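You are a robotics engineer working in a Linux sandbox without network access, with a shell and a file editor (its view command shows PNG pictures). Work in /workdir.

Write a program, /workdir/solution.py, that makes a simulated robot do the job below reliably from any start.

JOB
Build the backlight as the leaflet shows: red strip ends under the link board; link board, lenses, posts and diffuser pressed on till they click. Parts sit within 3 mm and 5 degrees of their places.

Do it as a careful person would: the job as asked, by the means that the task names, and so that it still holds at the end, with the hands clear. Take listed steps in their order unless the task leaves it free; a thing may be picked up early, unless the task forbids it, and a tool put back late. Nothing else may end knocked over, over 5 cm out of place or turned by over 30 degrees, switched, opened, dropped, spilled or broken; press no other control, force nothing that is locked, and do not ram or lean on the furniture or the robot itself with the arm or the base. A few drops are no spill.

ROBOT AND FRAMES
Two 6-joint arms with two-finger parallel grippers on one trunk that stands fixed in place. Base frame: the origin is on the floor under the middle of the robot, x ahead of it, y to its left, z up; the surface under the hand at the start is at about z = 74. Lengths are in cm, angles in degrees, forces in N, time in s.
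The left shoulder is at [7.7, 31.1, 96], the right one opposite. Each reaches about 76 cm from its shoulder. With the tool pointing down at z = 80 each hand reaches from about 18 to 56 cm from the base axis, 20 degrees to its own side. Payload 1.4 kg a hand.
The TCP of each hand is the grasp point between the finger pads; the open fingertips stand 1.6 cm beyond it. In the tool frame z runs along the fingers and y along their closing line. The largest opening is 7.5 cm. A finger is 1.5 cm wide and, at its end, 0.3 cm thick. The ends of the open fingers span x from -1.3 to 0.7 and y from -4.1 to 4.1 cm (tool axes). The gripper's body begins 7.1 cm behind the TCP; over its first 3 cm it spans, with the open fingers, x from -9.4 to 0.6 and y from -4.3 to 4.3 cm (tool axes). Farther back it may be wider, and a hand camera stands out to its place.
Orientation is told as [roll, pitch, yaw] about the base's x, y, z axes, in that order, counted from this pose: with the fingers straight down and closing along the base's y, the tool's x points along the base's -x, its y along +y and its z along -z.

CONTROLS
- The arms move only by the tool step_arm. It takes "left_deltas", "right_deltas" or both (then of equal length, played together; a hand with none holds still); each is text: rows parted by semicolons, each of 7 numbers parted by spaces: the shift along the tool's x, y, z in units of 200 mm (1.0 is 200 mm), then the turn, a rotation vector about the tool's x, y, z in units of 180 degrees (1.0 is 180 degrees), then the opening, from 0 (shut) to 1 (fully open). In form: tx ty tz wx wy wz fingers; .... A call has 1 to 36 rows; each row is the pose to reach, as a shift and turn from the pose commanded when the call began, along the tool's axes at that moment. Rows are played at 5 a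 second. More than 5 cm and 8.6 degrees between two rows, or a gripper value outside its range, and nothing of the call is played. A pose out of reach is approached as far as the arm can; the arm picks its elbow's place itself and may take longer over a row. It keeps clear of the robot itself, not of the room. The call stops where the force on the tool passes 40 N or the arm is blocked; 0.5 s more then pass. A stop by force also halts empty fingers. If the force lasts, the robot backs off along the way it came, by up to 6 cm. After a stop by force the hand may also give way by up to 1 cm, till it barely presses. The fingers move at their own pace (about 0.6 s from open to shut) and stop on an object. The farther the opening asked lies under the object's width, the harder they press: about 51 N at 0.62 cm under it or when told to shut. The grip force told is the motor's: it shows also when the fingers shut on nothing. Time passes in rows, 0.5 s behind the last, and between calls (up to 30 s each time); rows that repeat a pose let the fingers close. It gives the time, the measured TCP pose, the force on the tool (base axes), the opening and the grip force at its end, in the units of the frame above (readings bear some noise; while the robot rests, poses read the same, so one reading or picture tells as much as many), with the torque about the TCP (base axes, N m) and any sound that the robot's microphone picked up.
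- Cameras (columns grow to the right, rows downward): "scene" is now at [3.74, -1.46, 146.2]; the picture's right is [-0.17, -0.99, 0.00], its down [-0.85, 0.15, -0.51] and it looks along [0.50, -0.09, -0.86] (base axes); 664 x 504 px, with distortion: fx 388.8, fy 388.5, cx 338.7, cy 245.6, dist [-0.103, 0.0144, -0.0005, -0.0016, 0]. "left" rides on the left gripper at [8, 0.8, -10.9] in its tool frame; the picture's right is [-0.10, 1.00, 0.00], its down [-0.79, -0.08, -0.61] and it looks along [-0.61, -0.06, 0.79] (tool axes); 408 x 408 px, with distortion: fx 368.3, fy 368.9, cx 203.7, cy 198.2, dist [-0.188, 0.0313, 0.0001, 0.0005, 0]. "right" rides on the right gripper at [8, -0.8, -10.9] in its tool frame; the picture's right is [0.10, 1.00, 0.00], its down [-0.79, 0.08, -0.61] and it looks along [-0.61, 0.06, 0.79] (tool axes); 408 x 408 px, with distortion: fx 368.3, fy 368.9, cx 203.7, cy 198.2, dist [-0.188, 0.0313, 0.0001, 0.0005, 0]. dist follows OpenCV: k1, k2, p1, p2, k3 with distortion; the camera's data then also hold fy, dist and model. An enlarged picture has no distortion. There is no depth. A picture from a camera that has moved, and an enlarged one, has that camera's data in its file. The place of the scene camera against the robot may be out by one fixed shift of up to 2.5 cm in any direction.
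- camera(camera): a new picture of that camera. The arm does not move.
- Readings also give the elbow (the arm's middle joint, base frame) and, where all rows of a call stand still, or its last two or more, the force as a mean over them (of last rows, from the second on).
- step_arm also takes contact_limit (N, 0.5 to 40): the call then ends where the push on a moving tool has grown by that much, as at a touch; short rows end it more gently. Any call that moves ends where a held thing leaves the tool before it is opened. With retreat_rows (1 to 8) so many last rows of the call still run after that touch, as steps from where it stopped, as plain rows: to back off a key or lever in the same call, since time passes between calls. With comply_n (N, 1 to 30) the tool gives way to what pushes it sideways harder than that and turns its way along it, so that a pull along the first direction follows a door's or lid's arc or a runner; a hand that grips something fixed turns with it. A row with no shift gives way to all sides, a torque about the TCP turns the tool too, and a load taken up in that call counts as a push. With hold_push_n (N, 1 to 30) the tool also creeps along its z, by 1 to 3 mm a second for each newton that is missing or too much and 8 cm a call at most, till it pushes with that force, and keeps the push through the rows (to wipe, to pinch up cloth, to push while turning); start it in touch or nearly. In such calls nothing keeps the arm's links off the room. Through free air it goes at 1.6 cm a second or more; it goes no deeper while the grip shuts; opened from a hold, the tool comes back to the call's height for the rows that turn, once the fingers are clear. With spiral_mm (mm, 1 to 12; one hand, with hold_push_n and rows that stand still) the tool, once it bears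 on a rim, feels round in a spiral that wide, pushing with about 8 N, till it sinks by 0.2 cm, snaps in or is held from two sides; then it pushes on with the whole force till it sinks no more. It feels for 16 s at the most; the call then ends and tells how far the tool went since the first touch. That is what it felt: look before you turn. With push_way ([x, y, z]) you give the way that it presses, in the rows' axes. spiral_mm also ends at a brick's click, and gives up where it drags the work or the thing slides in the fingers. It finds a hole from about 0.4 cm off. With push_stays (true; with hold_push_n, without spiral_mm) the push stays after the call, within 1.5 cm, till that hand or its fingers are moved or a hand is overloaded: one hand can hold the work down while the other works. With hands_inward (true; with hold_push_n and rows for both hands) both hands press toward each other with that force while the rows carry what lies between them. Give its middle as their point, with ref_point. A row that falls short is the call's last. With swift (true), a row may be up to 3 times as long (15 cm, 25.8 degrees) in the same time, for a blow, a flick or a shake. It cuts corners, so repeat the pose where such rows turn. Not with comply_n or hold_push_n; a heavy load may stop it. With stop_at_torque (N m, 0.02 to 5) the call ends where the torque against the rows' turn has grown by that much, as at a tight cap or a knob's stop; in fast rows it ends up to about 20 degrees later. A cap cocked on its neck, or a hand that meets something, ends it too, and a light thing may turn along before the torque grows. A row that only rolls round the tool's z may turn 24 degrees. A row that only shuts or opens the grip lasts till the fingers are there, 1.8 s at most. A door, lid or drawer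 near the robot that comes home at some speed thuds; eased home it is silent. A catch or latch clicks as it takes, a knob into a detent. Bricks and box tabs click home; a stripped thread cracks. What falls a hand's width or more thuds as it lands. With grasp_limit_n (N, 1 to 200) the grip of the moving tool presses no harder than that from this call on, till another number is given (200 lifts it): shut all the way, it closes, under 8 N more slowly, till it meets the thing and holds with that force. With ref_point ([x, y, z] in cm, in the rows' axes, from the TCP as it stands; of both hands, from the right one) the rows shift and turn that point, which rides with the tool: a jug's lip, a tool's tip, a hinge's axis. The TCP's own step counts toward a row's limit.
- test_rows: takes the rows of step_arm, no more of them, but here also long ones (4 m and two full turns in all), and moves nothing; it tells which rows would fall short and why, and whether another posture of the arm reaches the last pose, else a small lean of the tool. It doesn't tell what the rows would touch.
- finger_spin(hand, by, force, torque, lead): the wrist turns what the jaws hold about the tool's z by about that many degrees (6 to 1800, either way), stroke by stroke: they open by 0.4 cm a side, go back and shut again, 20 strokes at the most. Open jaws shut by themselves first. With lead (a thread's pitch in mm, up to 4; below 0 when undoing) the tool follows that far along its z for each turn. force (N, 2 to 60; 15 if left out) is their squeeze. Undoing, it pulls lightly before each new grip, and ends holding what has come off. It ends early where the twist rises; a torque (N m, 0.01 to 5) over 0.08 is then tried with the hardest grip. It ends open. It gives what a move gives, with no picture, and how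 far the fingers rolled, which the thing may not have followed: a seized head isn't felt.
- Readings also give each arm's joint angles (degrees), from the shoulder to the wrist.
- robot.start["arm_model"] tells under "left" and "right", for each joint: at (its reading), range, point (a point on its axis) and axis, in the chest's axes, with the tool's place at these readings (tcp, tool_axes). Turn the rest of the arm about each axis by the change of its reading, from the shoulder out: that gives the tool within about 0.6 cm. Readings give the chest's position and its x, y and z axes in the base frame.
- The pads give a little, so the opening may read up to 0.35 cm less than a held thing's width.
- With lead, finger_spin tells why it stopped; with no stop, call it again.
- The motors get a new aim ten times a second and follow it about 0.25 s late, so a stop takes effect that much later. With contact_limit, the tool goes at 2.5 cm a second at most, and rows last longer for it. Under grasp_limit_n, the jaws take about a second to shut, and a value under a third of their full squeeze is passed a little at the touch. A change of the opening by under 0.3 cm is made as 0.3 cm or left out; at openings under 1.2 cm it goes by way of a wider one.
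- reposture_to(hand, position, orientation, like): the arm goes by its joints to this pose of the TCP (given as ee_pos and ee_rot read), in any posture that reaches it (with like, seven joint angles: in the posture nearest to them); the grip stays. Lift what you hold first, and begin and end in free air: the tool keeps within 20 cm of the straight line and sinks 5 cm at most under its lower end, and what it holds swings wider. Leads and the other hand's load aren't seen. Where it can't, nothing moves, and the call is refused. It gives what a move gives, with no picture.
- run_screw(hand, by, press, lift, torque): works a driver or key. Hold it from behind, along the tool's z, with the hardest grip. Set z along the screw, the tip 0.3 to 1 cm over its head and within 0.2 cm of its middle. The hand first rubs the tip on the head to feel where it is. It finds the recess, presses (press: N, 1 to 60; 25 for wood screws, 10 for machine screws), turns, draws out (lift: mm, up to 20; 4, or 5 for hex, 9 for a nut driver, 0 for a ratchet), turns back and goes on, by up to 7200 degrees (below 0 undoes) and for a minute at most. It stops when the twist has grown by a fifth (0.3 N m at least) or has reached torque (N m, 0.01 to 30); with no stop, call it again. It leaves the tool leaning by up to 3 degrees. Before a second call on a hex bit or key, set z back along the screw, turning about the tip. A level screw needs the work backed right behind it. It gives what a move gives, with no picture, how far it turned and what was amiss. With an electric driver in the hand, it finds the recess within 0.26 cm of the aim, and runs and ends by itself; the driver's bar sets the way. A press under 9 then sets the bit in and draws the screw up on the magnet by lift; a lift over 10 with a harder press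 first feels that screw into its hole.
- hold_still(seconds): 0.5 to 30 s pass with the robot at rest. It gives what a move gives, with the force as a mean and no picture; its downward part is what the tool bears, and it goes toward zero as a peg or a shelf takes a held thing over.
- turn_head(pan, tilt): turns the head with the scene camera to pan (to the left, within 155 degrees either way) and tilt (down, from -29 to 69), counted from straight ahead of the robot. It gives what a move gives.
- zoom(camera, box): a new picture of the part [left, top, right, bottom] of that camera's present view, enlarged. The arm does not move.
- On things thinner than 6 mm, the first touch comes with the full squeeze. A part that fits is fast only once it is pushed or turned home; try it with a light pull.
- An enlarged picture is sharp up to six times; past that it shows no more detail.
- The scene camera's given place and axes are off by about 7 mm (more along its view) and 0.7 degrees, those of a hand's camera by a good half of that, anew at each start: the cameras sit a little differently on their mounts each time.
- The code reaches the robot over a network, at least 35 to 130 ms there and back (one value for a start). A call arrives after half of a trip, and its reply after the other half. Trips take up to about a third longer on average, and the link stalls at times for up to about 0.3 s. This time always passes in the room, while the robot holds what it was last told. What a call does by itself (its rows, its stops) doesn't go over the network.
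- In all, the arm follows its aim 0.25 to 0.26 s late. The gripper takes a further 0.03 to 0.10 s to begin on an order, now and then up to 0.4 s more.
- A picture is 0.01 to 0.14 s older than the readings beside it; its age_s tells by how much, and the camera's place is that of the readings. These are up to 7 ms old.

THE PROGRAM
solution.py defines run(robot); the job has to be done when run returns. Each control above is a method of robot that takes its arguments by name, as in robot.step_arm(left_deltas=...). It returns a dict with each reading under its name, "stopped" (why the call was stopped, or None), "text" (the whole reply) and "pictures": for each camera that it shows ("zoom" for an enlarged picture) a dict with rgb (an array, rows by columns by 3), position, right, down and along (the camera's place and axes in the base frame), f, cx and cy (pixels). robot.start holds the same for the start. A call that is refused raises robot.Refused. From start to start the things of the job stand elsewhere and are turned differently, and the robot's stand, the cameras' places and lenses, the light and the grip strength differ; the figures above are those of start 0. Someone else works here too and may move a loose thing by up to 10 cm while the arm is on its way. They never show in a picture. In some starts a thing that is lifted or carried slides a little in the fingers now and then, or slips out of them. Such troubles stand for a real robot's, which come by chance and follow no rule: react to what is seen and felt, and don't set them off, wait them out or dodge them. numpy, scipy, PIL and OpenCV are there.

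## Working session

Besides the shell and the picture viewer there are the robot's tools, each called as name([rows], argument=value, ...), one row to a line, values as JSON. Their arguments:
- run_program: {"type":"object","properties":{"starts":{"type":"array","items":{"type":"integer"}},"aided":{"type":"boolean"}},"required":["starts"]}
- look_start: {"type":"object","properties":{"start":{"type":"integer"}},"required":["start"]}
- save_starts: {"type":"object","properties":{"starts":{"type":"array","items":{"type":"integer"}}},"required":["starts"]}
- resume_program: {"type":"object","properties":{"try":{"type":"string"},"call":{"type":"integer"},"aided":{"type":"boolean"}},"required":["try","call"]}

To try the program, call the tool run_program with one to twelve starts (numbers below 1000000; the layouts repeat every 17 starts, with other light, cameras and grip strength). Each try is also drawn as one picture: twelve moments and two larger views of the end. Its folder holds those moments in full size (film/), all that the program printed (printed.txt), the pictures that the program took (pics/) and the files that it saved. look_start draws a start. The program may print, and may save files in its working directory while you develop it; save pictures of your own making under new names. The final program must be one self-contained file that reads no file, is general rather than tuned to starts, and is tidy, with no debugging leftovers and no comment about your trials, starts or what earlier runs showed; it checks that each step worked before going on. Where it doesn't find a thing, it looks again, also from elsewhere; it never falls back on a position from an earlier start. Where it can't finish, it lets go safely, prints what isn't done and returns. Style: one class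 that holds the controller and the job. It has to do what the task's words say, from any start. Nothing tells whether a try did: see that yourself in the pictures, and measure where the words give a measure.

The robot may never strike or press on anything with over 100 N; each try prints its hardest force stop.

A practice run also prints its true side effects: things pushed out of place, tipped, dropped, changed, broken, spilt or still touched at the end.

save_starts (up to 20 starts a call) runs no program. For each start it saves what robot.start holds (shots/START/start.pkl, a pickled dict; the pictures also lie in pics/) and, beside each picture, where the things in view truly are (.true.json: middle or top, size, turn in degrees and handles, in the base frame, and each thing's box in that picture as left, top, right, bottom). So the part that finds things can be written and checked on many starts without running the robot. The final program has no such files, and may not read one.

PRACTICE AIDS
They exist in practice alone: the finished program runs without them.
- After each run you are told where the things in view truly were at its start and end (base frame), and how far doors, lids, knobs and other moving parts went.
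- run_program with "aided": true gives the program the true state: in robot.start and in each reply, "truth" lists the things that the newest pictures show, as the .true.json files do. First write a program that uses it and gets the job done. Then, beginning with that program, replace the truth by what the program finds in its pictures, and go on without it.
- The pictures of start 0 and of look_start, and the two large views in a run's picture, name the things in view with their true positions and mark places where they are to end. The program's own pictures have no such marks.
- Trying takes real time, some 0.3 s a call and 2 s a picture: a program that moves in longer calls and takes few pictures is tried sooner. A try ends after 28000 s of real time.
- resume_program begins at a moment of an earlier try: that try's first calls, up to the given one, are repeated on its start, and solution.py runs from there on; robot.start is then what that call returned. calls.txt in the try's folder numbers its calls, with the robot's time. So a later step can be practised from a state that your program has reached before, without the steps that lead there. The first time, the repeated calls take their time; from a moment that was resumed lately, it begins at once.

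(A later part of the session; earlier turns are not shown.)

```bash
cd /workdir; cat src/p1* src/p2*
```

```text
"""Builds the backlight of the leaflet with two soft arms and three cameras.

Lengths are in cm, angles in degrees, forces in N; a pose is a 4 x 4 matrix.
"""
import functools
import itertools
from types import SimpleNamespace as Record

import cv2
import numpy as np
from scipy.optimize import linprog
from scipy.spatial.transform import Rotation

cv2.setNumThreads(1)

# ---------------------------------------------------------------- geometry

X, Y, Z = np.eye(3)
DOWN = np.diag([-1.0, 1.0, -1.0])


def spin(vector):
    """Rotation matrix of a rotation vector in degrees."""
    return cv2.Rodrigues(np.radians(np.asarray(vector, float)))[0]


def spin_of(matrix):
    return Rotation.from_matrix(matrix[:3, :3]).as_rotvec(degrees=True)


def pose(place=(0, 0, 0), axes=np.eye(3)):
    matrix = np.eye(4)
    matrix[:3, :3], matrix[:3, 3] = axes, place
    return matrix


def inverse(matrix):
    return pose(-matrix[:3, 3] @ matrix[:3, :3], matrix[:3, :3].T)


def carry(matrix, points):
    return np.asarray(points, float) @ matrix[:3, :3].T + matrix[:3, 3]


def carry_each(matrices, points):
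    return points @ np.swapaxes(matrices[..., :3, :3], -1, -2) + matrices[..., None, :3, 3]


def nudged(matrix, twist):
    """The pose shifted, and turned about its own origin, along its parent's axes."""
    return pose(matrix[:3, 3] + twist[:3], spin(twist[3:]) @ matrix[:3, :3])


def twist_to(goal, start):
    return np.r_[goal[:3, 3] - start[:3, 3], spin_of(goal @ inverse(start))]


def shifted(matrices, shifts):
    moved = np.array(matrices)
    moved[..., :3, 3] += shifts
    return moved


def norm(vectors):
    return np.linalg.norm(vectors, axis=-1)


def unit(vectors):
    return vectors / (norm(vectors)[..., None] + 1e-12)


def angle(a, b):
    return np.degrees(np.arccos(np.clip(unit(a) @ unit(b), -1, 1)))


def heading(vector):
    return np.degrees(np.arctan2(vector[1], vector[0]))


def swing(a, b):
    """The smallest rotation that takes direction a to direction b."""
    return spin(unit(np.cross(a, b) + 1e-9 * X) * angle(a, b))


def twist_columns(axes, origin, point):
    """Shift of a point and turn, for one degree about each of the axes (rows)."""
    return np.hstack([np.radians(np.cross(axes, point - origin)), axes]).T


# ---------------------------------------------------------------- the arms

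SIDE = {"left": -1, "right": 1}
JOINT_LOW = np.array([-148, -88, 17, -88, 2, -118.0])
JOINT_HIGH = np.array([173, 118, 175, 88, 178, 118.0])
UPPER_ARM, FOREARM, WRIST, HAND = 26.4, np.array([24.5, 0, 6]), 7.4, np.array([-4.4, 0, -16.63])


def shoulder(hand):
    return np.array([6.0, -30.0 * SIDE[hand], 96.0])


def linkage(hand, joints):
    """A point on each joint's axis, the axes, and the tool's pose."""
    side = SIDE[hand]
    base = spin(side * joints[0] * Z)
    upper = base @ spin(joints[1] * Y)
    fore = upper @ spin((joints[2] - 90) * Y)
    wrist = fore @ spin((joints[3] - 90) * Y)
    tool = wrist @ spin(side * (90 - joints[4]) * X) @ spin(-side * joints[5] * Z)
    points = np.cumsum([shoulder(hand), 2 * base[:, 0], UPPER_ARM * upper[:, 2], fore @ FOREARM,
                        -WRIST * wrist[:, 2], np.zeros(3)], axis=0)
    axes = np.array([side * Z, base[:, 1], base[:, 1], base[:, 1], -side * wrist[:, 0], -side * tool[:, 2]])
    return points, axes, pose(points[-1] + tool @ HAND, tool @ DOWN)


def forward(hand, joints):
    return linkage(hand, joints)[2]


def solve_joints(hand, tools):
    """Joint angles for one tool pose or many; out of reach the elbow comes out under its limit."""
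    side = SIDE[hand]
    axes = tools[..., :3, :3] @ DOWN
    x, y, z = np.moveaxis(tools[..., :3, 3] - axes @ HAND - shoulder(hand), -1, 0)
    azimuth = np.arctan2(y, x)
    cos, sin = np.cos(azimuth)[..., None], np.sin(azimuth)[..., None]
    ahead = cos * axes[..., 0, :] + sin * axes[..., 1, :]
    across = cos * axes[..., 1, :] - sin * axes[..., 0, :]
    pitch = np.arctan2(ahead[..., 2], axes[..., 2, 2])
    lean = -np.arcsin(np.clip(across[..., 2], -1, 1))
    roll = np.arctan2(across[..., 0], across[..., 1])
    out, up = np.hypot(x, y) - 2 + WRIST * np.sin(pitch), z + WRIST * np.cos(pitch)
    fore = norm(FOREARM)
    bend = np.arccos(np.clip((out ** 2 + up ** 2 - UPPER_ARM ** 2 - fore ** 2) / (2 * UPPER_ARM * fore), -1, 1))
    second = np.arctan2(out, up) - np.arctan2(fore * np.sin(bend), UPPER_ARM + fore * np.cos(bend))
    third = bend + np.arctan2(FOREARM[2], FOREARM[0])
    return np.degrees(np.stack([side * azimuth, second, third, pitch + np.pi - second - third,
                                np.pi / 2 - side * lean, -side * roll], axis=-1))


def joint_margin(joints):
    return np.minimum(joints - JOINT_LOW, JOINT_HIGH - joints).min(axis=-1)


def weight_torques(hand, joints):
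    """Rough torque of the arm's own weight about each joint, in N m."""
    points, axes, tool = linkage(hand, joints)
    middles = [*(points[1:4] + points[2:5]) / 2, tool[:3, 3] - 11 * tool[:3, 2]]
    torques = np.zeros(6)
    for middle, mass, joints_above in zip(middles, (1.5, 1.0, 0.4, 0.8), (2, 3, 4, 6)):
        arms = np.cross(middle - points[:joints_above], -Z)
        torques[:joints_above] += 0.0981 * mass * (arms * axes[:joints_above]).sum(axis=1)
    return torques


# ---------------------------------------------------------------- shapes

# How the logarithm of red, green and blue grows outward across a solid's outline.
ANY, DARK, BLACK, LIGHT = (0, 0, 0), (0.58, 0.58, 0.58), (-0.1, 0.4, 0.9), (-0.9, -0.4, 0)
YELLOW, RED, GREEN, BEIGE = (-0.5, -0.3, 0.8), (-0.8, 0.5, 0.3), (0.6, -1.0, 0.35), (-0.8, 0, 0.6)


def solid(lower, upper, shade=None, creases=0.0, shortest=0.0, step=0.3):
    """A convex body between two rings of corners, with sample points on its edges.

    Without a shade it only hides what lies behind it. Creases is how much its inner edges count.
    """
    lower, upper = np.array(lower, float), np.array(upper, float)
    count = len(lower)
    middle = (lower.mean(axis=0) + upper.mean(axis=0)) / 2
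    next_lower, next_upper = np.roll(lower, -1, axis=0), np.roll(upper, -1, axis=0)
    normals = unit(np.vstack([np.cross(next_upper - lower, upper - next_lower)]
                             + [np.cross(ring[1] - ring[0], ring[2] - ring[1]) for ring in (lower, upper)]))
    anchors = np.vstack([lower, lower[0], upper[0]])
    normals *= np.sign(((anchors - middle) * normals).sum(axis=1))[:, None]
    rows = []
    for i in range(count if shade else 0):
        for a, b, face, sharp in ((lower[i], next_lower[i], count, creases),
                                  (upper[i], next_upper[i], count + 1, creases),
                                  (lower[i], upper[i], (i - 1) % count, creases * (count == 4))):
            length = norm(b - a)
            pieces = int(length / step + 0.987) if length > shortest else 0
            for k in range(pieces):
                rows.append([*(a + (b - a) * (k + 0.5) / pieces), *((b - a) / length),
                             *normals[i], *normals[face], *shade, sharp])
    corners = np.vstack([lower, upper])
    return Record(edges=np.array(rows).reshape(-1, 16), normals=normals, offsets=(corners @ normals.T).max(axis=0),
                  corners=corners, middle=middle, radius=norm(corners - middle).max())


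def box(xs, ys, zs, *style, **options):
    rings = [[(xs[i], ys[j], z) for i, j in ((0, 0), (1, 0), (1, 1), (0, 1))] for z in zs]
    return solid(*rings, *style, **options)


def cone(x, y, zs, radii, *style, sides=14, **options):
    turns = np.arange(sides) * 2 * np.pi / sides
    rings = [np.c_[x + r * np.cos(turns), y + r * np.sin(turns), np.full(sides, z)] for z, r in zip(zs, radii)]
    return solid(*rings, *style, **options)


def peg(x, y, zs, radii, shade):
    """A cylinder with a tapering tip."""
    stem, tip = cone(x, y, zs[:2], radii[:1] * 2, shade), cone(x, y, zs[1:], radii, shade)
    tip.edges = tip.edges[tip.edges[:, 2] > zs[1] + 0.01]
    return [stem, tip]


def span(middle, half):
    return middle - half, middle + half


def shape(solids):
    """Solids taken together: their edges and corners, points all over them, their middle and their reach."""
    edges, corners = np.vstack([s.edges for s in solids]), np.vstack([s.corners for s in solids])
    points = np.vstack([corners, edges[:, :3], edges[::3, :3] * (0.5, 0.5, 1)])
    return Record(solids=solids, edges=edges, corners=corners, points=points, middle=corners.mean(axis=0),
                  radius=norm(corners).max())


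def hidden_by(body, eye, points):
    """Which points the solids of a shape hide from the eye (all in the shape's frame)."""
    sights = eye - points
    lengths = norm(sights)
    sights = sights / lengths[:, None]
    hidden = np.zeros(len(points), bool)
    for piece in body.solids:
        near = np.flatnonzero(norm(np.cross(piece.middle - points, sights)) < piece.radius)
        if not len(near):
            continue
        room = piece.offsets - 0.012 - points[near] @ piece.normals.T
        rate = sights[near] @ piece.normals.T
        rate[abs(rate) < 1e-9] = 1e-9
        enter = np.where(rate < 0, room / rate, 0).max(axis=1)
        leave = np.where(rate > 0, room / rate, lengths[near, None]).min(axis=1)
        hidden[near] |= leave > np.maximum(enter, 0)
    return hidden


# ---------------------------------------------------------------- pictures

BLOOM = 0.2    # pixels by which a bright area spreads into a dark one


def prepare(picture):
    """A picture with its lens data, and the logarithm of its colours for finding edges."""
    axes = np.array([picture["right"], picture["down"], picture["along"]], float).T
    u, _, v = np.linalg.svd(axes)
    rgb = np.asarray(picture["rgb"], np.float32)
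    smooth = cv2.GaussianBlur(rgb, (0, 0), 0.6) + 40
    seen = np.pad(np.ones(np.array(rgb.shape[:2]) - 8, bool), 4)
    return Record(rgb=rgb, smooth=smooth, tone=np.log(smooth), seen=seen, told=pose(picture["position"], u @ v),
                  focal=np.array([picture["f"], picture.get("fy", picture["f"])]),
                  centre=np.array([picture["cx"], picture["cy"]]), size=np.array(rgb.shape[1::-1]),
                  dist=np.array(picture.get("dist", np.zeros(5)), float))


def project(picture, points):
    """Pixels of points given in the camera's frame."""
    limit = 1.2 if picture.dist.any() else 8
    flat = np.clip(points[..., :2] / np.maximum(points[..., 2:], 0.1), -limit, limit)
    x, y = flat[..., 0], flat[..., 1]
    k1, k2, p1, p2, _ = picture.dist
    r2 = x * x + y * y
    gain = 1 + k1 * r2 + k2 * r2 * r2
    bent = np.stack([x * gain + 2 * p1 * x * y + p2 * (r2 + 2 * x * x),
                     y * gain + p1 * (r2 + 2 * y * y) + 2 * p2 * x * y], axis=-1)
    return bent * picture.focal + picture.centre


def inside(picture, pixels):
    columns, rows = np.moveaxis(np.clip(pixels, 0, picture.size - 1).astype(int), -1, 0)
    return picture.seen[rows, columns]


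def paint(mask, picture, body, where, swell=0):
    """Marks the pixels that a shape covers; where is its pose in the camera's frame."""
    for piece in body.solids:
        corners = carry(where, piece.corners)
        hull = cv2.convexHull(np.rint(project(picture, corners)).astype(np.int32))
        if corners[:, 2].max() > 0:
            cv2.fillConvexPoly(mask, hull, 1)
            cv2.polylines(mask, [hull], True, 1, 2 * int(swell) + 1)
    return mask


def disc(diameter):
    return cv2.getStructuringElement(cv2.MORPH_ELLIPSE, (int(diameter) | 1,) * 2)


def sample(image, pixels):
    return cv2.remap(image, pixels.astype(np.float32), None, cv2.INTER_LINEAR, borderMode=cv2.BORDER_REPLICATE)


def outline(picture, camera, body, where, screens):
    """The visible edge points of a shape: pixels, outward normals, shades, and their motion per twist."""
    eye = carry(inverse(where), camera[:3, 3])
    edges = body.edges
    sight = unit(eye - edges[:, :3])
    first, second = (sight * edges[:, 6:9]).sum(axis=1), (sight * edges[:, 9:12]).sum(axis=1)
    rim = (first > 0) != (second > 0)
    index = np.flatnonzero(rim | ((np.minimum(first, second) > 0.2) & (edges[:, 15] > 0)))
    view = inverse(camera)
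    index = index[inside(picture, project(picture, carry(view @ where, edges[index, :3])))]
    for screen, place in [(body, where), *screens]:
        back = inverse(place)
        index = index[~hidden_by(screen, carry(back, camera[:3, 3]), carry(back @ where, edges[index, :3]))]
    edges, rim = edges[index], rim[index]
    points = carry(where, edges[:, :3])
    pixels = project(picture, carry(view, points))
    slope = np.stack([project(picture, carry(view, points + 0.01 * axis)) - pixels for axis in (X, Y, Z)], -1) * 100
    tangent = unit(np.einsum("nij,nj->ni", slope, edges[:, 3:6] @ where[:3, :3].T))
    normal = tangent[:, ::-1] * (1, -1)
    outward = np.einsum("nij,nj->ni", slope, (edges[:, 6:9] + edges[:, 9:12]) @ where[:3, :3].T)
    normal *= np.where((normal * outward).sum(axis=1) < 0, -1, 1)[:, None]
    turning = np.radians(np.cross((points - where[:3, 3])[:, None], slope))
    return Record(index=index, pixels=pixels, normal=normal, shade=edges[:, 12:15] * rim[:, None],
                  weight=np.maximum(rim, edges[:, 15]), motion=np.concatenate([slope, turning], axis=2))


def rough_match(picture, line, spread):
    """Best twist on a lattice over the likely ones, and the spread that the lattice leaves."""
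    pick = np.unique(np.linspace(0, len(line.pixels) - 1, 140).astype(int))
    pixels, normal, shade, motion = line.pixels[pick], line.normal[pick], line.shade[pick], line.motion[pick]
    root = np.linalg.cholesky(spread + 1e-10 * np.eye(6))
    power, ways = np.linalg.eigh(root.T @ np.einsum("nij,nik->jk", motion, motion) @ root / len(pick))
    reach, ways = np.sqrt(np.maximum(power, 1e-9)), root @ ways
    step = 1.5
    while np.prod(2 * (3 * reach / step + 0.3).astype(int) + 1.0) > 14000:
        step *= 1.15
    counts = (3 * reach / step + 0.3).astype(int)
    lattice = np.stack(np.meshgrid(*[np.arange(-n, n + 1) * step / r for n, r in zip(counts, reach)]), -1).reshape(-1, 6)
    lattice = lattice[norm(lattice) < 3.3]
    twists = lattice @ ways.T
    spots = pixels.astype(np.float32) + (twists @ motion.reshape(-1, 6).T).astype(np.float32).reshape(len(twists), -1, 2)
    cell = max(1.0, 0.6 * step)
    low = np.clip(spots.min(axis=(0, 1)), 0, picture.size - 2) - cell
    cells = ((np.clip(spots.max(axis=(0, 1)), 1, picture.size) - low) / cell).astype(int) + 3
    cell, cells = (cell, cells) if cells.prod() < 20000 else (2 * cell, cells // 2 + 2)
    grid = low + cell * np.stack(np.meshgrid(np.arange(cells[0]), np.arange(cells[1])), -1)
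    (left, top), (right, bottom) = np.maximum(low - 2 * step, 0).astype(int), (grid[-1, -1] + 2 * step).astype(int)
    smooth = sample(cv2.GaussianBlur(picture.tone[top:bottom, left:right], (0, 0), 0.5 * step), grid - (left, top))
    down, right = (g.reshape(-1, 3) * max(step, 2.5) / cell for g in np.gradient(smooth, axis=(0, 1)))
< truncated lines 344-563 >
...is shut."""
    def ring(z, back, thickness, front=0.67):
        return [(front, 0, z), (front, side * thickness, z), (back, side * 0.6 * thickness, z), (back, 0, z)]
    end = solid(ring(-0.8, -2.43, 0.68), ring(FINGER_TIP, -0.5, 0.27), DARK, step=0.12)
    end.edges = end.edges[end.edges[:, 2] > -0.7]
    return shape([end, solid(ring(-7.5, -8, 3.7, 0.75), ring(-0.7, -2.5, 0.75, 0.75))])


RACK = [(span(-9.6, 0.6), span(0, 5)), (span(9.6, 0.6), span(0, 5)), (span(0, 9), span(0, 0.4))]
SHAPES = {"pan": pan_shape(), "strip": strip_shape(), "board": board_shape(), "lens": lens_shape(),
          "post": post_shape(), "diffuser": diffuser_shape(),
          "mat": shape([box(span(0, 12.5), span(0, 7.5), (0, MAT_TOP), BLACK, shortest=5, step=0.7)]),
          "rack": shape([box(*bar, (0, top), YELLOW, shortest=1.3, step=0.45) for bar, top in zip(RACK, (1.2, 1.2, 0.4))])}
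COUNT = {"pan": 1, "diffuser": 1, "mat": 1, "rack": 1, "strip": 2, "board": 1, "lens": 8, "post": 3}
# The larger things as seen from above: at what height, and which colours fill which rectangles.
PATTERNS = {"pan": (2, [("light", [(span(0, 13.2), span(0, 8.2))])]),
            "diffuser": (1.3, [("white", [(span(0, 12.6), span(0, 7.6))])]),
            "mat": (0.6, [("dark", [(span(0, 12.5), span(0, 7.5))])]),
            "rack": (0.9, [("wood", RACK)]),
            "strip": (0.2, [("white", [((-10, 11.5), span(0, 0.8))]), ("red", [(span(-10.75, 0.6), span(0, 0.7))])]),
            "board": (0.3, [("green", [(span(0, 0.7), span(y, 1.1)) for y in (-2.1, 2.1)])])}
FINGERS = {side: finger_shape(side) for side in (1, -1)}
PALM = shape([box((-9.4, 1.2), span(0, 12), (-10, -6.3))])
GRIPPER = shape([box((-10, 1.2), span(0, 6.4), (-25, -6.6)), box((1, 10), span(0, 3), (-14, -9))])
LIMBS = [shape([box(span(0, 5.5), span(0, 5.5), (-5, length + 5))]) for length in (UPPER_ARM, norm(FOREARM), WRIST)]
PAN_MOUTH = shape([box(span(0, 13.5), span(0, 8.5), (PAN_TOP - 0.01, PAN_TOP))])
PLATE = shape([box((-17, PLATE_FRONT), span(0, PLATE_SIDE), (PLATE_UNDERSIDE, PLATE_TOP))])


def right_way_up(picture, camera, where):
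    """Whether a lens shows its dark hole just when its pose says so."""
    face = carry(where, 0.5 * Z) + 0.45 * Z
    rings = face + np.array([0.2, 0.65])[:, None, None] * turns(15)[:, :3, 0]
    inner, outer = np.median(sample(picture.smooth, project(picture, carry(inverse(camera), rings)))[..., 1], axis=1)
    return abs(where[2, 2]) < 0.8 or (inner < 0.86 * outer) == (where[2, 2] < 0)


def seats():
    """The leaflet's steps: each part's kind and its place in the pan's frame."""
    steps = [("strip", (0, side * RIB_Y, RIB_TOP)) for side in (1, -1)] + [("board", (SOCKET_X, 0, SOCKET_TOP))]
    steps += [("lens", (x, side * RIB_Y, RIB_TOP + STRIP_TOP)) for side in (1, -1) for x in LEDS]
    steps += [("post", (x, 0, PAN_FLOOR)) for x in POST_PINS] + [("diffuser", (0, 0, PAN_TOP - 0.9))]
    return [Record(kind=kind, local=pose(place), thing=None) for kind, place in steps]


@functools.lru_cache(maxsize=None)
def turns(step):
    return np.array([pose(axes=spin(degrees * Z)) for degrees in range(0, 360, step)])


SYMMETRY = {"strip": turns(360), "board": turns(180), "diffuser": turns(180), "lens": turns(15), "post": turns(15)}
ROUND = {"lens": (0.9, 0.82, 1.05), "post": (0.65, 1.2, 2.7)}    # radius, height of the cylinder, whole height
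# From what tilt a part that is let go falls safely upright, onto its side, or upside down.
SAFE_TILT = {"strip": (45, 0, 0), "board": (42, 15, 0), "diffuser": (5, 0, 0), "lens": (36, 14, 14), "post": (24, 13, 0)}
# How high over its seat a part begins to be guided, how high it stays till it is pressed, and how hard that may take.
ENTRY = {"strip": 0.5, "board": 0.5, "lens": 0.28, "post": 0.55, "diffuser": 0.75}
UNPRESSED = {"strip": 0.08, "board": 0.18, "lens": 0.16, "post": 0.16, "diffuser": 0.2}
PUSH = {"strip": 5, "board": 34, "lens": 18, "post": 30, "diffuser": 5}


# ---------------------------------------------------------------- heights

CELL, MAP_CORNER, MAP_SIZE = 0.2, np.array([0.0, -90.0]), np.array([480, 900])


def cell_of(points):
    return np.clip(np.rint((points[..., :2] - MAP_CORNER) / CELL).astype(int), 0, MAP_SIZE - 1)


def height_at(heights, points):
    cells = cell_of(points)
    return heights[cells[..., 0], cells[..., 1]]


def stamp(heights, body, where, margin=0.1):
    """Raises a map of heights to the top of a shape."""
    for piece in body.solids:
        corners = carry(where, piece.corners)
        low, high = cell_of(corners.min(axis=0) - margin), cell_of(corners.max(axis=0) + margin) + 1
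        normals = piece.normals @ where[:3, :3].T
        spots = MAP_CORNER + CELL * np.moveaxis(np.mgrid[low[0]:high[0], low[1]:high[1]], 0, -1)
        room = piece.offsets + normals @ where[:3, 3] + margin * norm(normals[:, :2]) - spots @ normals[:, :2].T
        rise = np.where(abs(normals[:, 2]) < 1e-6, 1e-6, normals[:, 2])
        top = np.minimum((room / rise)[..., rise > 0].min(axis=-1), corners[:, 2].max())
        patch = heights[low[0]:high[0], low[1]:high[1]]
        patch[:] = np.where(top >= (room / rise)[..., rise < 0].max(axis=-1), np.maximum(patch, top), patch)
    return heights


def clearance(heights, tools, points):
    """How far points that ride with each tool pose stay above the heights."""
    spots = carry_each(tools, points)
    return (spots[..., 2] - height_at(heights, spots)).min(axis=-1)


def beds(kind, places, heights):
    """How high a part would lie at each place, lengthwise along its x; infinite where it would not lie safely."""
    width, length = np.sort(abs(SHAPES[kind].corners[:, :2]).max(axis=0)) + 1.4
    xs = np.arange(-length, length, CELL if kind == "strip" else 0.6)
    under = np.array([height_at(heights, carry_each(places, xs[:, None] * X + y * Y))
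                      for y in np.linspace(-width, width, int(2 * width) + 1)])
    level = under.max(axis=(0, 2))
    borne = under > level[:, None] - 0.08
    if kind == "strip":    # it may bridge two edges
        safe = np.all([borne[..., abs(xs - end) < 3].any(axis=2) for end in (-7.3, 7.3)], axis=(0, 1))
    else:
        safe = borne.all(axis=(0, 2)) & (abs(abs(level - TABLE - MAT_TOP / 2) - MAT_TOP / 2) < 0.1)
    return np.where(safe & (level < TABLE + PAN_TOP + 0.2), level, np.inf)


def settle(body, where, heights):
    """Lowers a shape onto the heights and lets it tip, with its middle kept over one spot."""
    for _ in range(3):
        middle = carry(where, body.middle)
        points = carry(where, body.points) - middle
        needs = height_at(heights, middle + points) - points[:, 2]
        level, *slope = linprog((1, 0, 0), -np.c_[np.ones(len(points)), points[:, :2]], -needs,
                                bounds=[(None, None), (-0.3, 0.3), (-0.3, 0.3)]).x
        axes = swing(Z, np.array([-slope[0], -slope[1], 1])) @ where[:3, :3]
        where = pose((*middle[:2], level) - axes @ body.middle, axes)
        if norm(slope) < 0.15:
            break
    return where


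# ---------------------------------------------------------------- grasps

@functools.lru_cache(maxsize=None)
def finger_points(opening, closed=None):
    """Points round both fingers, with room to spare that grows away from their tips."""
    points = []
    for back in (0, 0.3, 0.7, 1.2, 1.8, 2.4, 3.3, 4.3, 5.5, 7, 8.7):
        spare = 0.1 * back
        outer = opening / 2 + np.interp(back, (0, 2.4, 8.7), (0.35, 0.85, 3.0)) + spare
        points += [(x, side * y, FINGER_TIP - back) for side in (1, -1)
                   for x in np.linspace(0.67 + spare, -0.5 - 0.8 * back - spare, 4)
                   for y in np.linspace((closed or opening) / 2 + 0.15, outer, 3)]
    return np.array(points)


BODY_POINTS = np.array([*itertools.product(np.linspace(-10, 1.2, 9), np.linspace(-5, 5, 9), (-6.6,)),
                        *itertools.product(np.linspace(2, 9.8, 5), np.linspace(-2.8, 2.8, 5), (-9.2, -12.8)),
                        *itertools.product((-10, -4, 1.2), (-6.4, 0, 6.4), (-10, -13, -16, -19, -22))])


def hand_points(opening, closed=None):
    return np.vstack([finger_points(opening, closed), BODY_POINTS])


def overreach(tools, points):
    """How far ahead each tool pose must move for the points that ride with it to clear the plate and the shoulders."""
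    x, y, z = np.moveaxis(carry_each(tools, points), -1, 0)
    rear = points[:, 2] < -9    # these lie well outside the camera and the wrist
    spare, headroom = np.where(rear, -0.2, 0.9), np.where(rear, -1.5, 1.2)
    plate = (abs(y) < PLATE_SIDE + 1) & (z > PLATE_UNDERSIDE) & (z < PLATE_TOP + headroom)
    shoulders = 6 + np.sqrt(np.maximum((6.3 + spare) ** 2 - (abs(y) - 30) ** 2, 0))
    return np.maximum(np.where(plate, PLATE_FRONT + spare, shoulders * (z < 100)) - x, 0).max(axis=-1)


def skirting(tools, points, margin=0.0):
    """A row of tool poses, moved ahead round the plate; the ends no farther than they must."""
    shifts, wide = overreach(tools, points), overreach(shifted(tools, -margin * X), points)
    shifts[1:-1] = np.max([wide[:-2], wide[1:-1], wide[2:]], axis=0)
    return shifted(tools, shifts[:, None] * X)


def leaning_pad(lean):
    """A tool that closes along y and leans about it, with the lowest part of its pads at the origin."""
    axes = spin(-lean * Y) @ DOWN
    mix = np.stack(np.meshgrid(np.linspace(0, 1, 41), np.linspace(0, 1, 41)), -1).reshape(-1, 2, 1)
    flat = ((PAD[0] + mix[:, 0] * (PAD[1] - PAD[0])) * (1 - mix[:, 1])
            + (PAD[3] + mix[:, 0] * (PAD[2] - PAD[3])) * mix[:, 1])
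    spots = np.insert(flat, 1, 0, axis=1) @ axes.T
    lowest = spots[:, 2].min()
    return pose((-np.average(spots[:, 0], weights=np.maximum(lowest + 0.5 - spots[:, 2], 0)), 0, -lowest), axes)


LEANING_PADS = np.array([leaning_pad(lean) for lean in range(-48, 79, 6)])


def handles(kind, where):
    """Where a part can be pinched, in its own frame.

    Each handle is the point for the lowest part of the pads, the closing line, the way
    up, the width, how far above the point the pads may stay, and a cost.
    """
    up = where[2, :3]
    if kind in ROUND:
        radius, height, whole = ROUND[kind]
        level = unit(np.cross(up, Z) + 1e-6 * X)
        if abs(up[2]) > 0.7:
            point, up = (0.17 * Z, Z) if up[2] > 0 else ((height + 0.05) * Z, -Z)
            return [(point, spin(degrees * Z) @ level, up, 2 * radius, 0.22, 0) for degrees in range(0, 180, 15)]
        side = np.cross(Z, level)
        return [(height / 2 * Z - (radius - 0.17) * up, level, up, 2 * radius, 0.18, 0),
                (whole / 2 * Z - (radius - 0.17) * side, Z, side, whole, 0.1, 5)]
    if kind == "strip":
        return ([((x, 0, -0.37), Y, Z, 1.8, 0.4, (x / 4) ** 2) for x in np.arange(-7.5, 8, 1.5)]
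                + [((-10.76, y, 0.27), X, Z, 1.28, 0.06, 8 + 4 * abs(y)) for y in (0, -0.35, 0.35)])
    if kind == "board":
        side = X * np.sign(up[0] + 1e-6)
        return [handle for y in (0, -4.18, 4.18) for handle in
                [((0, y, 0.15), X, Z, 1.6, 0.25, abs(y)), ((0, y, 0.55) - 0.6 * side, Z, side, 1.1, 0.25, 2 + abs(y))]
                + [((x, y, 0.4), Y, Z, 1.72, 0.12, 3 + abs(y) + 4 * abs(x)) for x in (0, -0.35, 0.35)]]
    return ([((x, y, 1.25), Y, Z, 1.16, 0.2, abs(x) / 3) for x in (0, -4, 4, -8, 8) for y in (-8.32, 8.32)]
            + [((x, y, 1.25), X, Z, 1.16, 0.2, 2 + abs(y) / 3) for y in (0, -4, 4) for x in (-13.32, 13.32)])


def grasps(kind, where, heights):
    """All tool poses that can pinch a part among the heights round it."""
    found, all_heights = [], stamp(heights.copy(), SHAPES[kind], where)
    for point, line, up, width, slack, cost in handles(kind, where):
        slant = abs(where[2, :3] @ line)
        if slant > 0.3:
            continue
        tools = np.concatenate([where @ pose(point, np.array([np.cross(way, up), way, up]).T) @ LEANING_PADS
                                for way in (line, -line)])
        tools = tools[(tools[:, 2, 2] < -0.6) & (clearance(all_heights, tools, BODY_POINTS) > 0.3)]
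        for extra, aside, squeeze in ((1.4, 0, 0), (0.8, 0, 1), (0.45, 0, 3), (0.6, 0.3, 6), (0.6, -0.3, 6)):
            moved = shifted(tools, aside * where[:3, :3] @ np.cross(line, up))
            rises = np.maximum(0.02 - clearance(heights, moved, finger_points(width + extra, width)), 0)
            fits = rises <= slack
            found += [Record(hold=inverse(where) @ shifted(tool, rise * Z), width=width, opening=width + extra,
                             cost=cost + squeeze + 3 * rise + 6 * slant, thin=rise > 0.25)
                      for tool, rise in zip(moved[fits], rises[fits])]
            tools = tools[~fits]
    return found


def poises(kind, hold, opening):
    """Ways to set a held part down at the origin, lengthwise along x: the tool's pose, the part's pose at rest, a cost."""
    body, found = SHAPES[kind], []
    for lean in range(-36, 49, 6):
        leaning = pose(axes=spin(-lean * Y) @ DOWN) @ inverse(hold)
        up = leaning[2, :3]
        stable = [Z, unit(up * (1, kind in ROUND, 0) + 1e-6 * X), -Z]
        for flips, (way, limit) in enumerate(zip(stable, SAFE_TILT[kind])):
            part = pose(axes=spin(np.clip(90 - angle(leaning[:3, :3] @ way, Y), -12, 12) * X)) @ leaning
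            tilt = angle(part[2, :3], way)
            if tilt >= limit:
                continue
            corners = carry(part, body.corners)
            foot = corners[corners[:, 2].argmin()]
            rest = pose(foot, swing(part[:3, :3] @ way, Z)) @ pose(-foot) @ part
            lowest = min(foot[2], carry(part @ hold, hand_points(opening))[:, 2].min() - 0.03)
            rest[2, 3] += lowest - carry(rest, body.corners)[:, 2].min()
            middle = carry(rest, body.middle)
            fall = carry(part, body.middle)[2] - middle[2]
            if fall < 0.75:
                lengthwise = heading(rest[:3, int(kind == "board")])
                origin = pose(axes=spin(-lengthwise * Z)) @ pose((-middle[0], -middle[1], -lowest))
                found.append(Record(tool=origin @ part @ hold, rest=origin @ rest, flips=flips,
                                    cost=16 * flips + 3 * (tilt / limit) ** 2 + 6 * max(fall, 0)))
    return sorted(found, key=lambda poise: poise.cost)


def strain(hand, joints, tools):
    """A cost for each posture: infinite out of reach, high near a joint's limit or at a steep lean."""
    margin = joint_margin(joints)
    cost = (np.degrees(np.arccos(np.clip(-tools[..., 2, 2], -1, 1))) / 22) ** 2 + (joints[..., 5] / 90) ** 2
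    cost += 12 / np.maximum(margin + 1, 0.1) + (np.maximum(joints[..., 0] - 50, 0) / 12) ** 2
    cost += (np.maximum(58 - joints[..., 2], 0) / 18) ** 2    # a stretched arm is hard to set finely
    cost += (np.maximum(joints[..., 2] - 148, 0) / 3) ** 2    # a folded one comes near itself
    return np.where((margin > 1.5) & (joints[..., 0] < 75) & (SIDE[hand] * tools[..., 1, 3] < 24), cost, np.inf)
```

```bash
cd /workdir; sed -n 340,488p src/p1*; sed -n 1,80p src/p2*
```

```text
    grid = low + cell * np.stack(np.meshgrid(np.arange(cells[0]), np.arange(cells[1])), -1)
    (left, top), (right, bottom) = np.maximum(low - 2 * step, 0).astype(int), (grid[-1, -1] + 2 * step).astype(int)
    smooth = sample(cv2.GaussianBlur(picture.tone[top:bottom, left:right], (0, 0), 0.5 * step), grid - (left, top))
    down, right = (g.reshape(-1, 3) * max(step, 2.5) / cell for g in np.gradient(smooth, axis=(0, 1)))
    nx, ny = normal.astype(np.float32).T[:, :, None]
    signed = np.hstack([shade * nx, shade * ny]).astype(np.float32) @ np.hstack([right, down]).T
    tensor = np.stack([right * right, 2 * right * down, down * down]).sum(axis=2)
    response = np.where(shade.any(axis=1)[:, None], signed, np.sqrt(abs(np.hstack([nx * nx, nx * ny, ny * ny]) @ tensor)))
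    response = np.clip(response, -0.05, None)
    response /= abs(response) + 0.15
    response[:, ~inside(picture, grid).ravel()] = 0.1
    at = np.clip((spots - low.astype(np.float32)) / cell + 0.5, 0, cells - 1).astype(np.int32)
    score = response[np.arange(len(pick)), at[..., 1] * cells[0] + at[..., 0]].mean(axis=1)
    best = np.argmax(score - 0.004 * (lattice ** 2).sum(axis=1))
    return twists[best], (ways * np.minimum(1, 0.55 * step / reach) ** 2) @ ways.T, step


def edge_offsets(picture, line, width):
    """How far outward of each outline point its edge lies, how clear it is, and whether its inner side is the brighter."""
    steps = np.arange(-5, 5.1, 0.5)
    profile = sample(picture.smooth, line.pixels[:, None] + steps[:, None] * line.normal[:, None])
    profile /= profile.mean(axis=1, keepdims=True)
    change, steps = profile[:, 2:] - profile[:, :-2], steps[1:-1]
    response = np.where(line.shade.any(axis=1)[:, None], (change * line.shade[:, None]).sum(axis=2), norm(change))
    before, middle, after = response[:, :-2], response[:, 1:-1], response[:, 2:]
    merit = np.where((middle >= before) & (middle > after), np.sqrt(np.maximum(middle, 0)), 0)
    merit *= np.exp(-0.5 * (steps[1:-1] / width) ** 2)
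    at = np.arange(len(merit)), merit.argmax(axis=1)
    bend = np.minimum(before[at] + after[at] - 2 * middle[at], -1e-6)
    offsets = steps[1:-1][at[1]] + 0.5 * np.clip(0.5 * (before[at] - after[at]) / bend, -0.5, 0.5)
    inner, outer = (profile[at[0], np.clip(at[1] + 2 + side, 0, profile.shape[1] - 1)].mean(axis=1) for side in (-4, 4))
    polarity = np.tanh(3 * np.log(inner / outer))
    return offsets - BLOOM * polarity, np.clip((middle[at] - 0.012) / 0.04, 0, 1) * (merit[at] > 0), polarity


def match(picture, camera, body, where, spread, screens=()):
    """Lays a shape on the edges in a picture, starting from a pose with a given spread.

    Gives the twist to the best pose, the information that the picture holds
    about it, and the share of the outline that found an edge.
    """
    twist, left = np.zeros(6), spread
    for _ in range(4):
        line = outline(picture, camera, body, nudged(where, twist), screens)
        if len(line.pixels) < 8:
            return None
        change, left, step = rough_match(picture, line, left)
        twist = twist + change
        if step < 1.6:
            break
    prior = np.linalg.inv(spread + 1e-10 * np.eye(6))
    for width in (2.5, 1.8, 1.3, 1.0):
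        line = outline(picture, camera, body, nudged(where, twist), screens)
        if len(line.pixels) < 8:
            return None
        offsets, clear, polarity = edge_offsets(picture, line, width)
        # The seventh unknown is how much more than usual bright areas swell in this picture.
        rows = np.c_[np.einsum("ni,nij->nj", line.normal, line.motion), polarity]
        misses = offsets
        for _ in range(3):
            weights = clear / (1 + (misses / (0.5 * width)) ** 2) * min(2.0, 200 / len(rows))
            normal_matrix, pull = rows.T @ (rows * weights[:, None]), rows.T @ (weights * offsets)
            normal_matrix[6, 6] += 1 / 0.15 ** 2
            change = np.linalg.solve(normal_matrix + np.pad(prior, (0, 1)), pull - np.r_[prior @ twist, 0])
            misses = offsets - rows @ change
        twist = twist + change[:6]
    information = normal_matrix[:6, :6] - np.outer(normal_matrix[6, :6], normal_matrix[6, :6]) / normal_matrix[6, 6]
    tolerance = np.clip(0.035 * picture.focal[0] / norm(where[:3, 3] - camera[:3, 3]), 1, 1.8)
    found = clear * (abs(misses) < tolerance) * (abs(offsets) < tolerance + 0.8)
    return Record(twist=twist, information=information, pull=(information + prior) @ twist, count=len(found),
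                  share=np.average(found, weights=line.weight), surprise=twist @ prior @ twist, found=found, line=line)


def balanced(picture):
    """A picture's colours, scaled so that the blue table always looks the same."""
    red, green, blue = picture.rgb[::4, ::4].reshape(-1, 3).T
    table = (blue > 1.22 * green) & (green > 1.3 * red) & (blue > 70)
    if table.mean() < 0.04:
        return picture.rgb
    colour = np.median([red[table], green[table], blue[table]], axis=1)
    return picture.rgb * np.float32(110 / colour[1] * ((0.64, 1, 1.39) / (colour / colour[1])) ** 0.6)


def from_above(pictures, camera, low, high, cell):
    """Pictures of one camera, redrawn as if it looked straight down: a plan of the table between two corners."""
    axes = np.diag([1.0, -1.0, -1.0])
    size = np.ceil((np.array(high) - low) / cell).astype(int)
    spots = np.dstack(np.broadcast_arrays(low[0] + cell * np.arange(size[0]), high[1] - cell * np.arange(size[1])[:, None], TABLE))
    rays = carry(inverse(camera), spots[::4, ::4])
    knots = np.dstack(np.meshgrid(np.arange(size[0]), np.arange(size[1]))) / 4
    rgb, total = np.zeros((*size[::-1], 3), np.float32), np.zeros(size[::-1], np.float32)
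    for picture in pictures:
        pixels = sample(project(picture, rays).astype(np.float32), knots)
        weight = np.clip(np.minimum(pixels, picture.size - 1 - pixels).min(axis=-1), 0, 30).astype(np.float32)
        weight[-4:] = weight[:, -4:] = 0
        rgb += sample(balanced(picture), pixels) * weight[..., None]
        total += weight
    x, y, z = camera[:3, 3]
    plan = prepare({"rgb": rgb / np.maximum(total, 1e-6)[..., None], "position": (x, y, z), "right": X, "down": -Y,
                    "along": -Z, "f": (z - TABLE) / cell, "cx": (x - low[0]) / cell, "cy": (high[1] - y) / cell})
    plan.turned, plan.cell = pose(axes=camera[:3, :3].T @ axes), cell
    plan.seen &= total > 5
    return plan


def colours(rgb):
    """Masks of the colours that tell the things apart, in a balanced picture."""
    red, green, blue = np.moveaxis(cv2.GaussianBlur(rgb, (0, 0), 0.8) + 1, -1, 0)
    warm, cool = red / green, blue / green
    plain = (abs(warm - 0.95) < 0.2) & (abs(cool - 1.04) < 0.13)
    return {"blue": (cool > 1.24) & (warm < 0.8), "plain": plain, "light": (red > 70) & (cool < 1.19),
            "white": plain & (green > 180), "dark": (green > 8) & (green < 90) & (cool < 1.2) & (abs(warm - 1) < 0.25),
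            "red": warm > 2, "green": (warm < 0.75) & (cool < 0.9), "wood": (warm > 1.04) & (warm < 1.5) & (cool < 0.8)}


def table_top(plan):
    """The pixels of a plan that show bare table, and those within the table's outline."""
    blue = cv2.morphologyEx(np.uint8(colours(plan.rgb)["blue"] & plan.seen), cv2.MORPH_OPEN, disc(9))
    rims = cv2.findContours(blue, cv2.RETR_EXTERNAL, cv2.CHAIN_APPROX_SIMPLE)[0]
    rims = [rim for rim in rims if cv2.contourArea(rim) * plan.cell ** 2 > 300]
    if not rims:
        raise RuntimeError("the table is not in view")
    return blue > 0, cv2.fillConvexPoly(np.zeros_like(blue), cv2.convexHull(np.vstack(rims)), 1) > 0


def pattern_peaks(masks, cell, pattern, step, count):
    """The best places of a pattern of coloured rectangles in a plan: score, pixel and yaw."""
    reach = max(np.hypot(max(map(abs, xs)), max(map(abs, ys))) for _, boxes in pattern for xs, ys in boxes) + 1.5
    coarse = max(1, round(reach / 40 / cell))
    half = int(reach / cell / coarse)
    xs, ys = np.meshgrid(*[np.arange(-half, half + 1) * cell * coarse] * 2)
    layers = [cv2.blur(masks[colour].astype(np.float32), (coarse, coarse), anchor=(0, 0))[::coarse, ::coarse]
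              for colour, _ in pattern]
    best, yaws = np.full(layers[0].shape, -1, np.float32), np.zeros(layers[0].shape)
    for yaw in np.arange(0, 360 if pattern[-1][0] == "red" else 180, step):
        along, across, _ = np.moveaxis(np.dstack([xs, -ys, 0 * xs]) @ spin(yaw * Z), -1, 0)
        score = 0
        for layer, (_, boxes) in zip(layers, pattern):
            out = np.min([np.maximum(np.maximum(a - along, along - b), np.maximum(c - across, across - d))
                          for (a, b), (c, d) in boxes], axis=0)
            core, ring = np.clip(0.5 - out / cell / coarse, 0, 1), (out > 0.5) & (out < 1.5)
            score = score + cv2.filter2D(layer, -1, np.float32(core / core.sum() - 0.8 * ring / ring.sum()) / len(pattern),
                                         borderType=cv2.BORDER_CONSTANT)
        yaws[score > best] = yaw
        best = np.maximum(best, score)
    for _ in range(count):
        _, score, _, spot = cv2.minMaxLoc(best)
        yield score, (np.array(spot) + 0.5) * coarse - 0.5, yaws[spot[::-1]]
        cv2.circle(best, spot, int(max(2.5, 0.3 * reach) / cell / coarse), -1, -1)


# ---------------------------------------------------------------- the parts
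# Every part has its origin under its middle. The pan's socket is at its -x
# end and its label on its -y side; a strip's red end is at its -x end.

TABLE = 74.0
PAN_FLOOR, PAN_TOP, RIB_TOP, SOCKET_TOP = 0.45, 3.2, 1.08, 1.81
RIB_Y, SOCKET_X, SOCKET_Y = 4.2, -10.8, 1.7
STRIP_PINS, POST_PINS, LEDS = (-8.5, 7.0), (-5.0, 1.8, 8.6), (-6.0, -0.8, 4.4, 9.6)
STRIP_TOP, MAT_TOP = 0.18, 0.6
COVER_SPOTS = [(0, 0, 3.55), (0, 8.3, 4.45), (0, -8.3, 4.45), (13.3, 0, 4.45), (-13.3, 0, 4.45)]
PLATE_FRONT, PLATE_SIDE, PLATE_UNDERSIDE, PLATE_TOP = 16.8, 43.5, 80.1, 86.0    # the arms stand on this plate
FINGER_TIP = 1.6
PAD = np.array([(0.66, FINGER_TIP), (-0.5, FINGER_TIP), (-2.43, -0.8), (0.68, -0.8)])


def frame_sides(length, width, thickness):
    for side in (1, -1):
        yield span(0, length / 2), (side * (width / 2 - thickness), side * width / 2)
        yield (side * (length / 2 - thickness), side * length / 2), span(0, width / 2)


def hole(x, y, z, radius, shade):
    return cone(x, y, span(z, 0.001), (radius, radius), shade, shortest=0.05)


def pan_shape():
    solids = [box(span(0, 13.4), span(0, 8.4), (0, PAN_FLOOR)),
              box(span(SOCKET_X, 0.77), span(0, 2.46), (PAN_FLOOR, SOCKET_TOP), DARK)]
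    for sides, rim in zip(frame_sides(26.9, 16.91, 0.275), frame_sides(26.9, 16.91, 0.2)):
        wall = box(*sides, (PAN_FLOOR, PAN_TOP - 0.01), DARK, shortest=5, step=0.7)
        wall.edges = wall.edges[(abs(wall.edges[:, :3]) < (13.4, 8.4, 1)).all(axis=1)]
        solids += [wall, box(*rim, (PAN_TOP - 0.01, PAN_TOP), LIGHT, shortest=5, step=0.7)]
    for side in (1, -1):
        solids.append(box((-11.6, 11.2), span(side * RIB_Y, 0.55), (PAN_FLOOR, RIB_TOP)))
        solids += peg(SOCKET_X, side * SOCKET_Y, (SOCKET_TOP, 2.13, 2.32), (0.25, 0.09), YELLOW)
        for x in STRIP_PINS:
            solids += peg(x, side * RIB_Y, (RIB_TOP, 1.44, 1.58), (0.197, 0.093), YELLOW)
    for x in POST_PINS:
        solids += peg(x, 0, (PAN_FLOOR, 0.84, 1.05), (0.276, 0.115), DARK)
    return shape(solids)


def strip_shape():
    return shape([box((-11.52, 11.46), span(0, 0.892), (0, STRIP_TOP), LIGHT, shortest=1, step=0.45),
                  box((-11.49, -10.135), span(0, 0.782), (STRIP_TOP, 0.66), RED)]
                 + [hole(x, 0, STRIP_TOP, 0.285, DARK) for x in STRIP_PINS]
                 + [piece for x in LEDS for piece in peg(x, 0, (STRIP_TOP, 0.295, 0.465), (0.284, 0.156), YELLOW)])


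def board_shape():
    return shape([box(span(0, 0.795), span(0, 5.1), (0, 0.32), GREEN, shortest=1)]
                 + [box(span(0, 0.788), span(y, 0.88), (0.32, 1.07), BEIGE, creases=0.3) for y in (-4.19, 0, 4.19)]
                 + [hole(0, y, 0.32, 0.31, tuple(-part for part in GREEN)) for y in (-SOCKET_Y, SOCKET_Y)])


def lens_shape():
    return shape([cone(0, 0, (0, 0.82), (0.9, 0.9), ANY, creases=1.0, sides=32),
                  cone(0, 0, (0.82, 1.05), (0.87, 0.5), sides=12)])


def post_shape():
    tip = cone(0, 0, (1.2, 2.7), (0.45, 0.15), ANY, step=0.15)
    tip.edges = tip.edges[tip.edges[:, 2] > 1.21]
    return shape([cone(0, 0, (0, 1.2), (0.655, 0.655), ANY, creases=1.0, sides=24, step=0.15), tip])


def diffuser_shape():
    return shape([box(span(0, 12.74), span(0, 7.74), (1.09, 1.1), LIGHT, step=0.7), box(span(0, 13), span(0, 8), (0.9, 1.09))]
                 + [box(xs, ys, (0, 2), DARK, shortest=5, step=0.7) for xs, ys in frame_sides(27.8, 17.8, 1.16)])


def finger_shape(side):
    """One finger, with the origin on the tool's z axis when it is shut."""
    def ring(z, back, thickness, front=0.67):
        return [(front, 0, z), (front, side * thickness, z), (back, side * 0.6 * thickness, z), (back, 0, z)]
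    end = solid(ring(-0.8, -2.43, 0.68), ring(FINGER_TIP, -0.5, 0.27), DARK, step=0.12)
    end.edges = end.edges[end.edges[:, 2] > -0.7]
    return shape([end, solid(ring(-7.5, -8, 3.7, 0.75), ring(-0.7, -2.5, 0.75, 0.75))])
```

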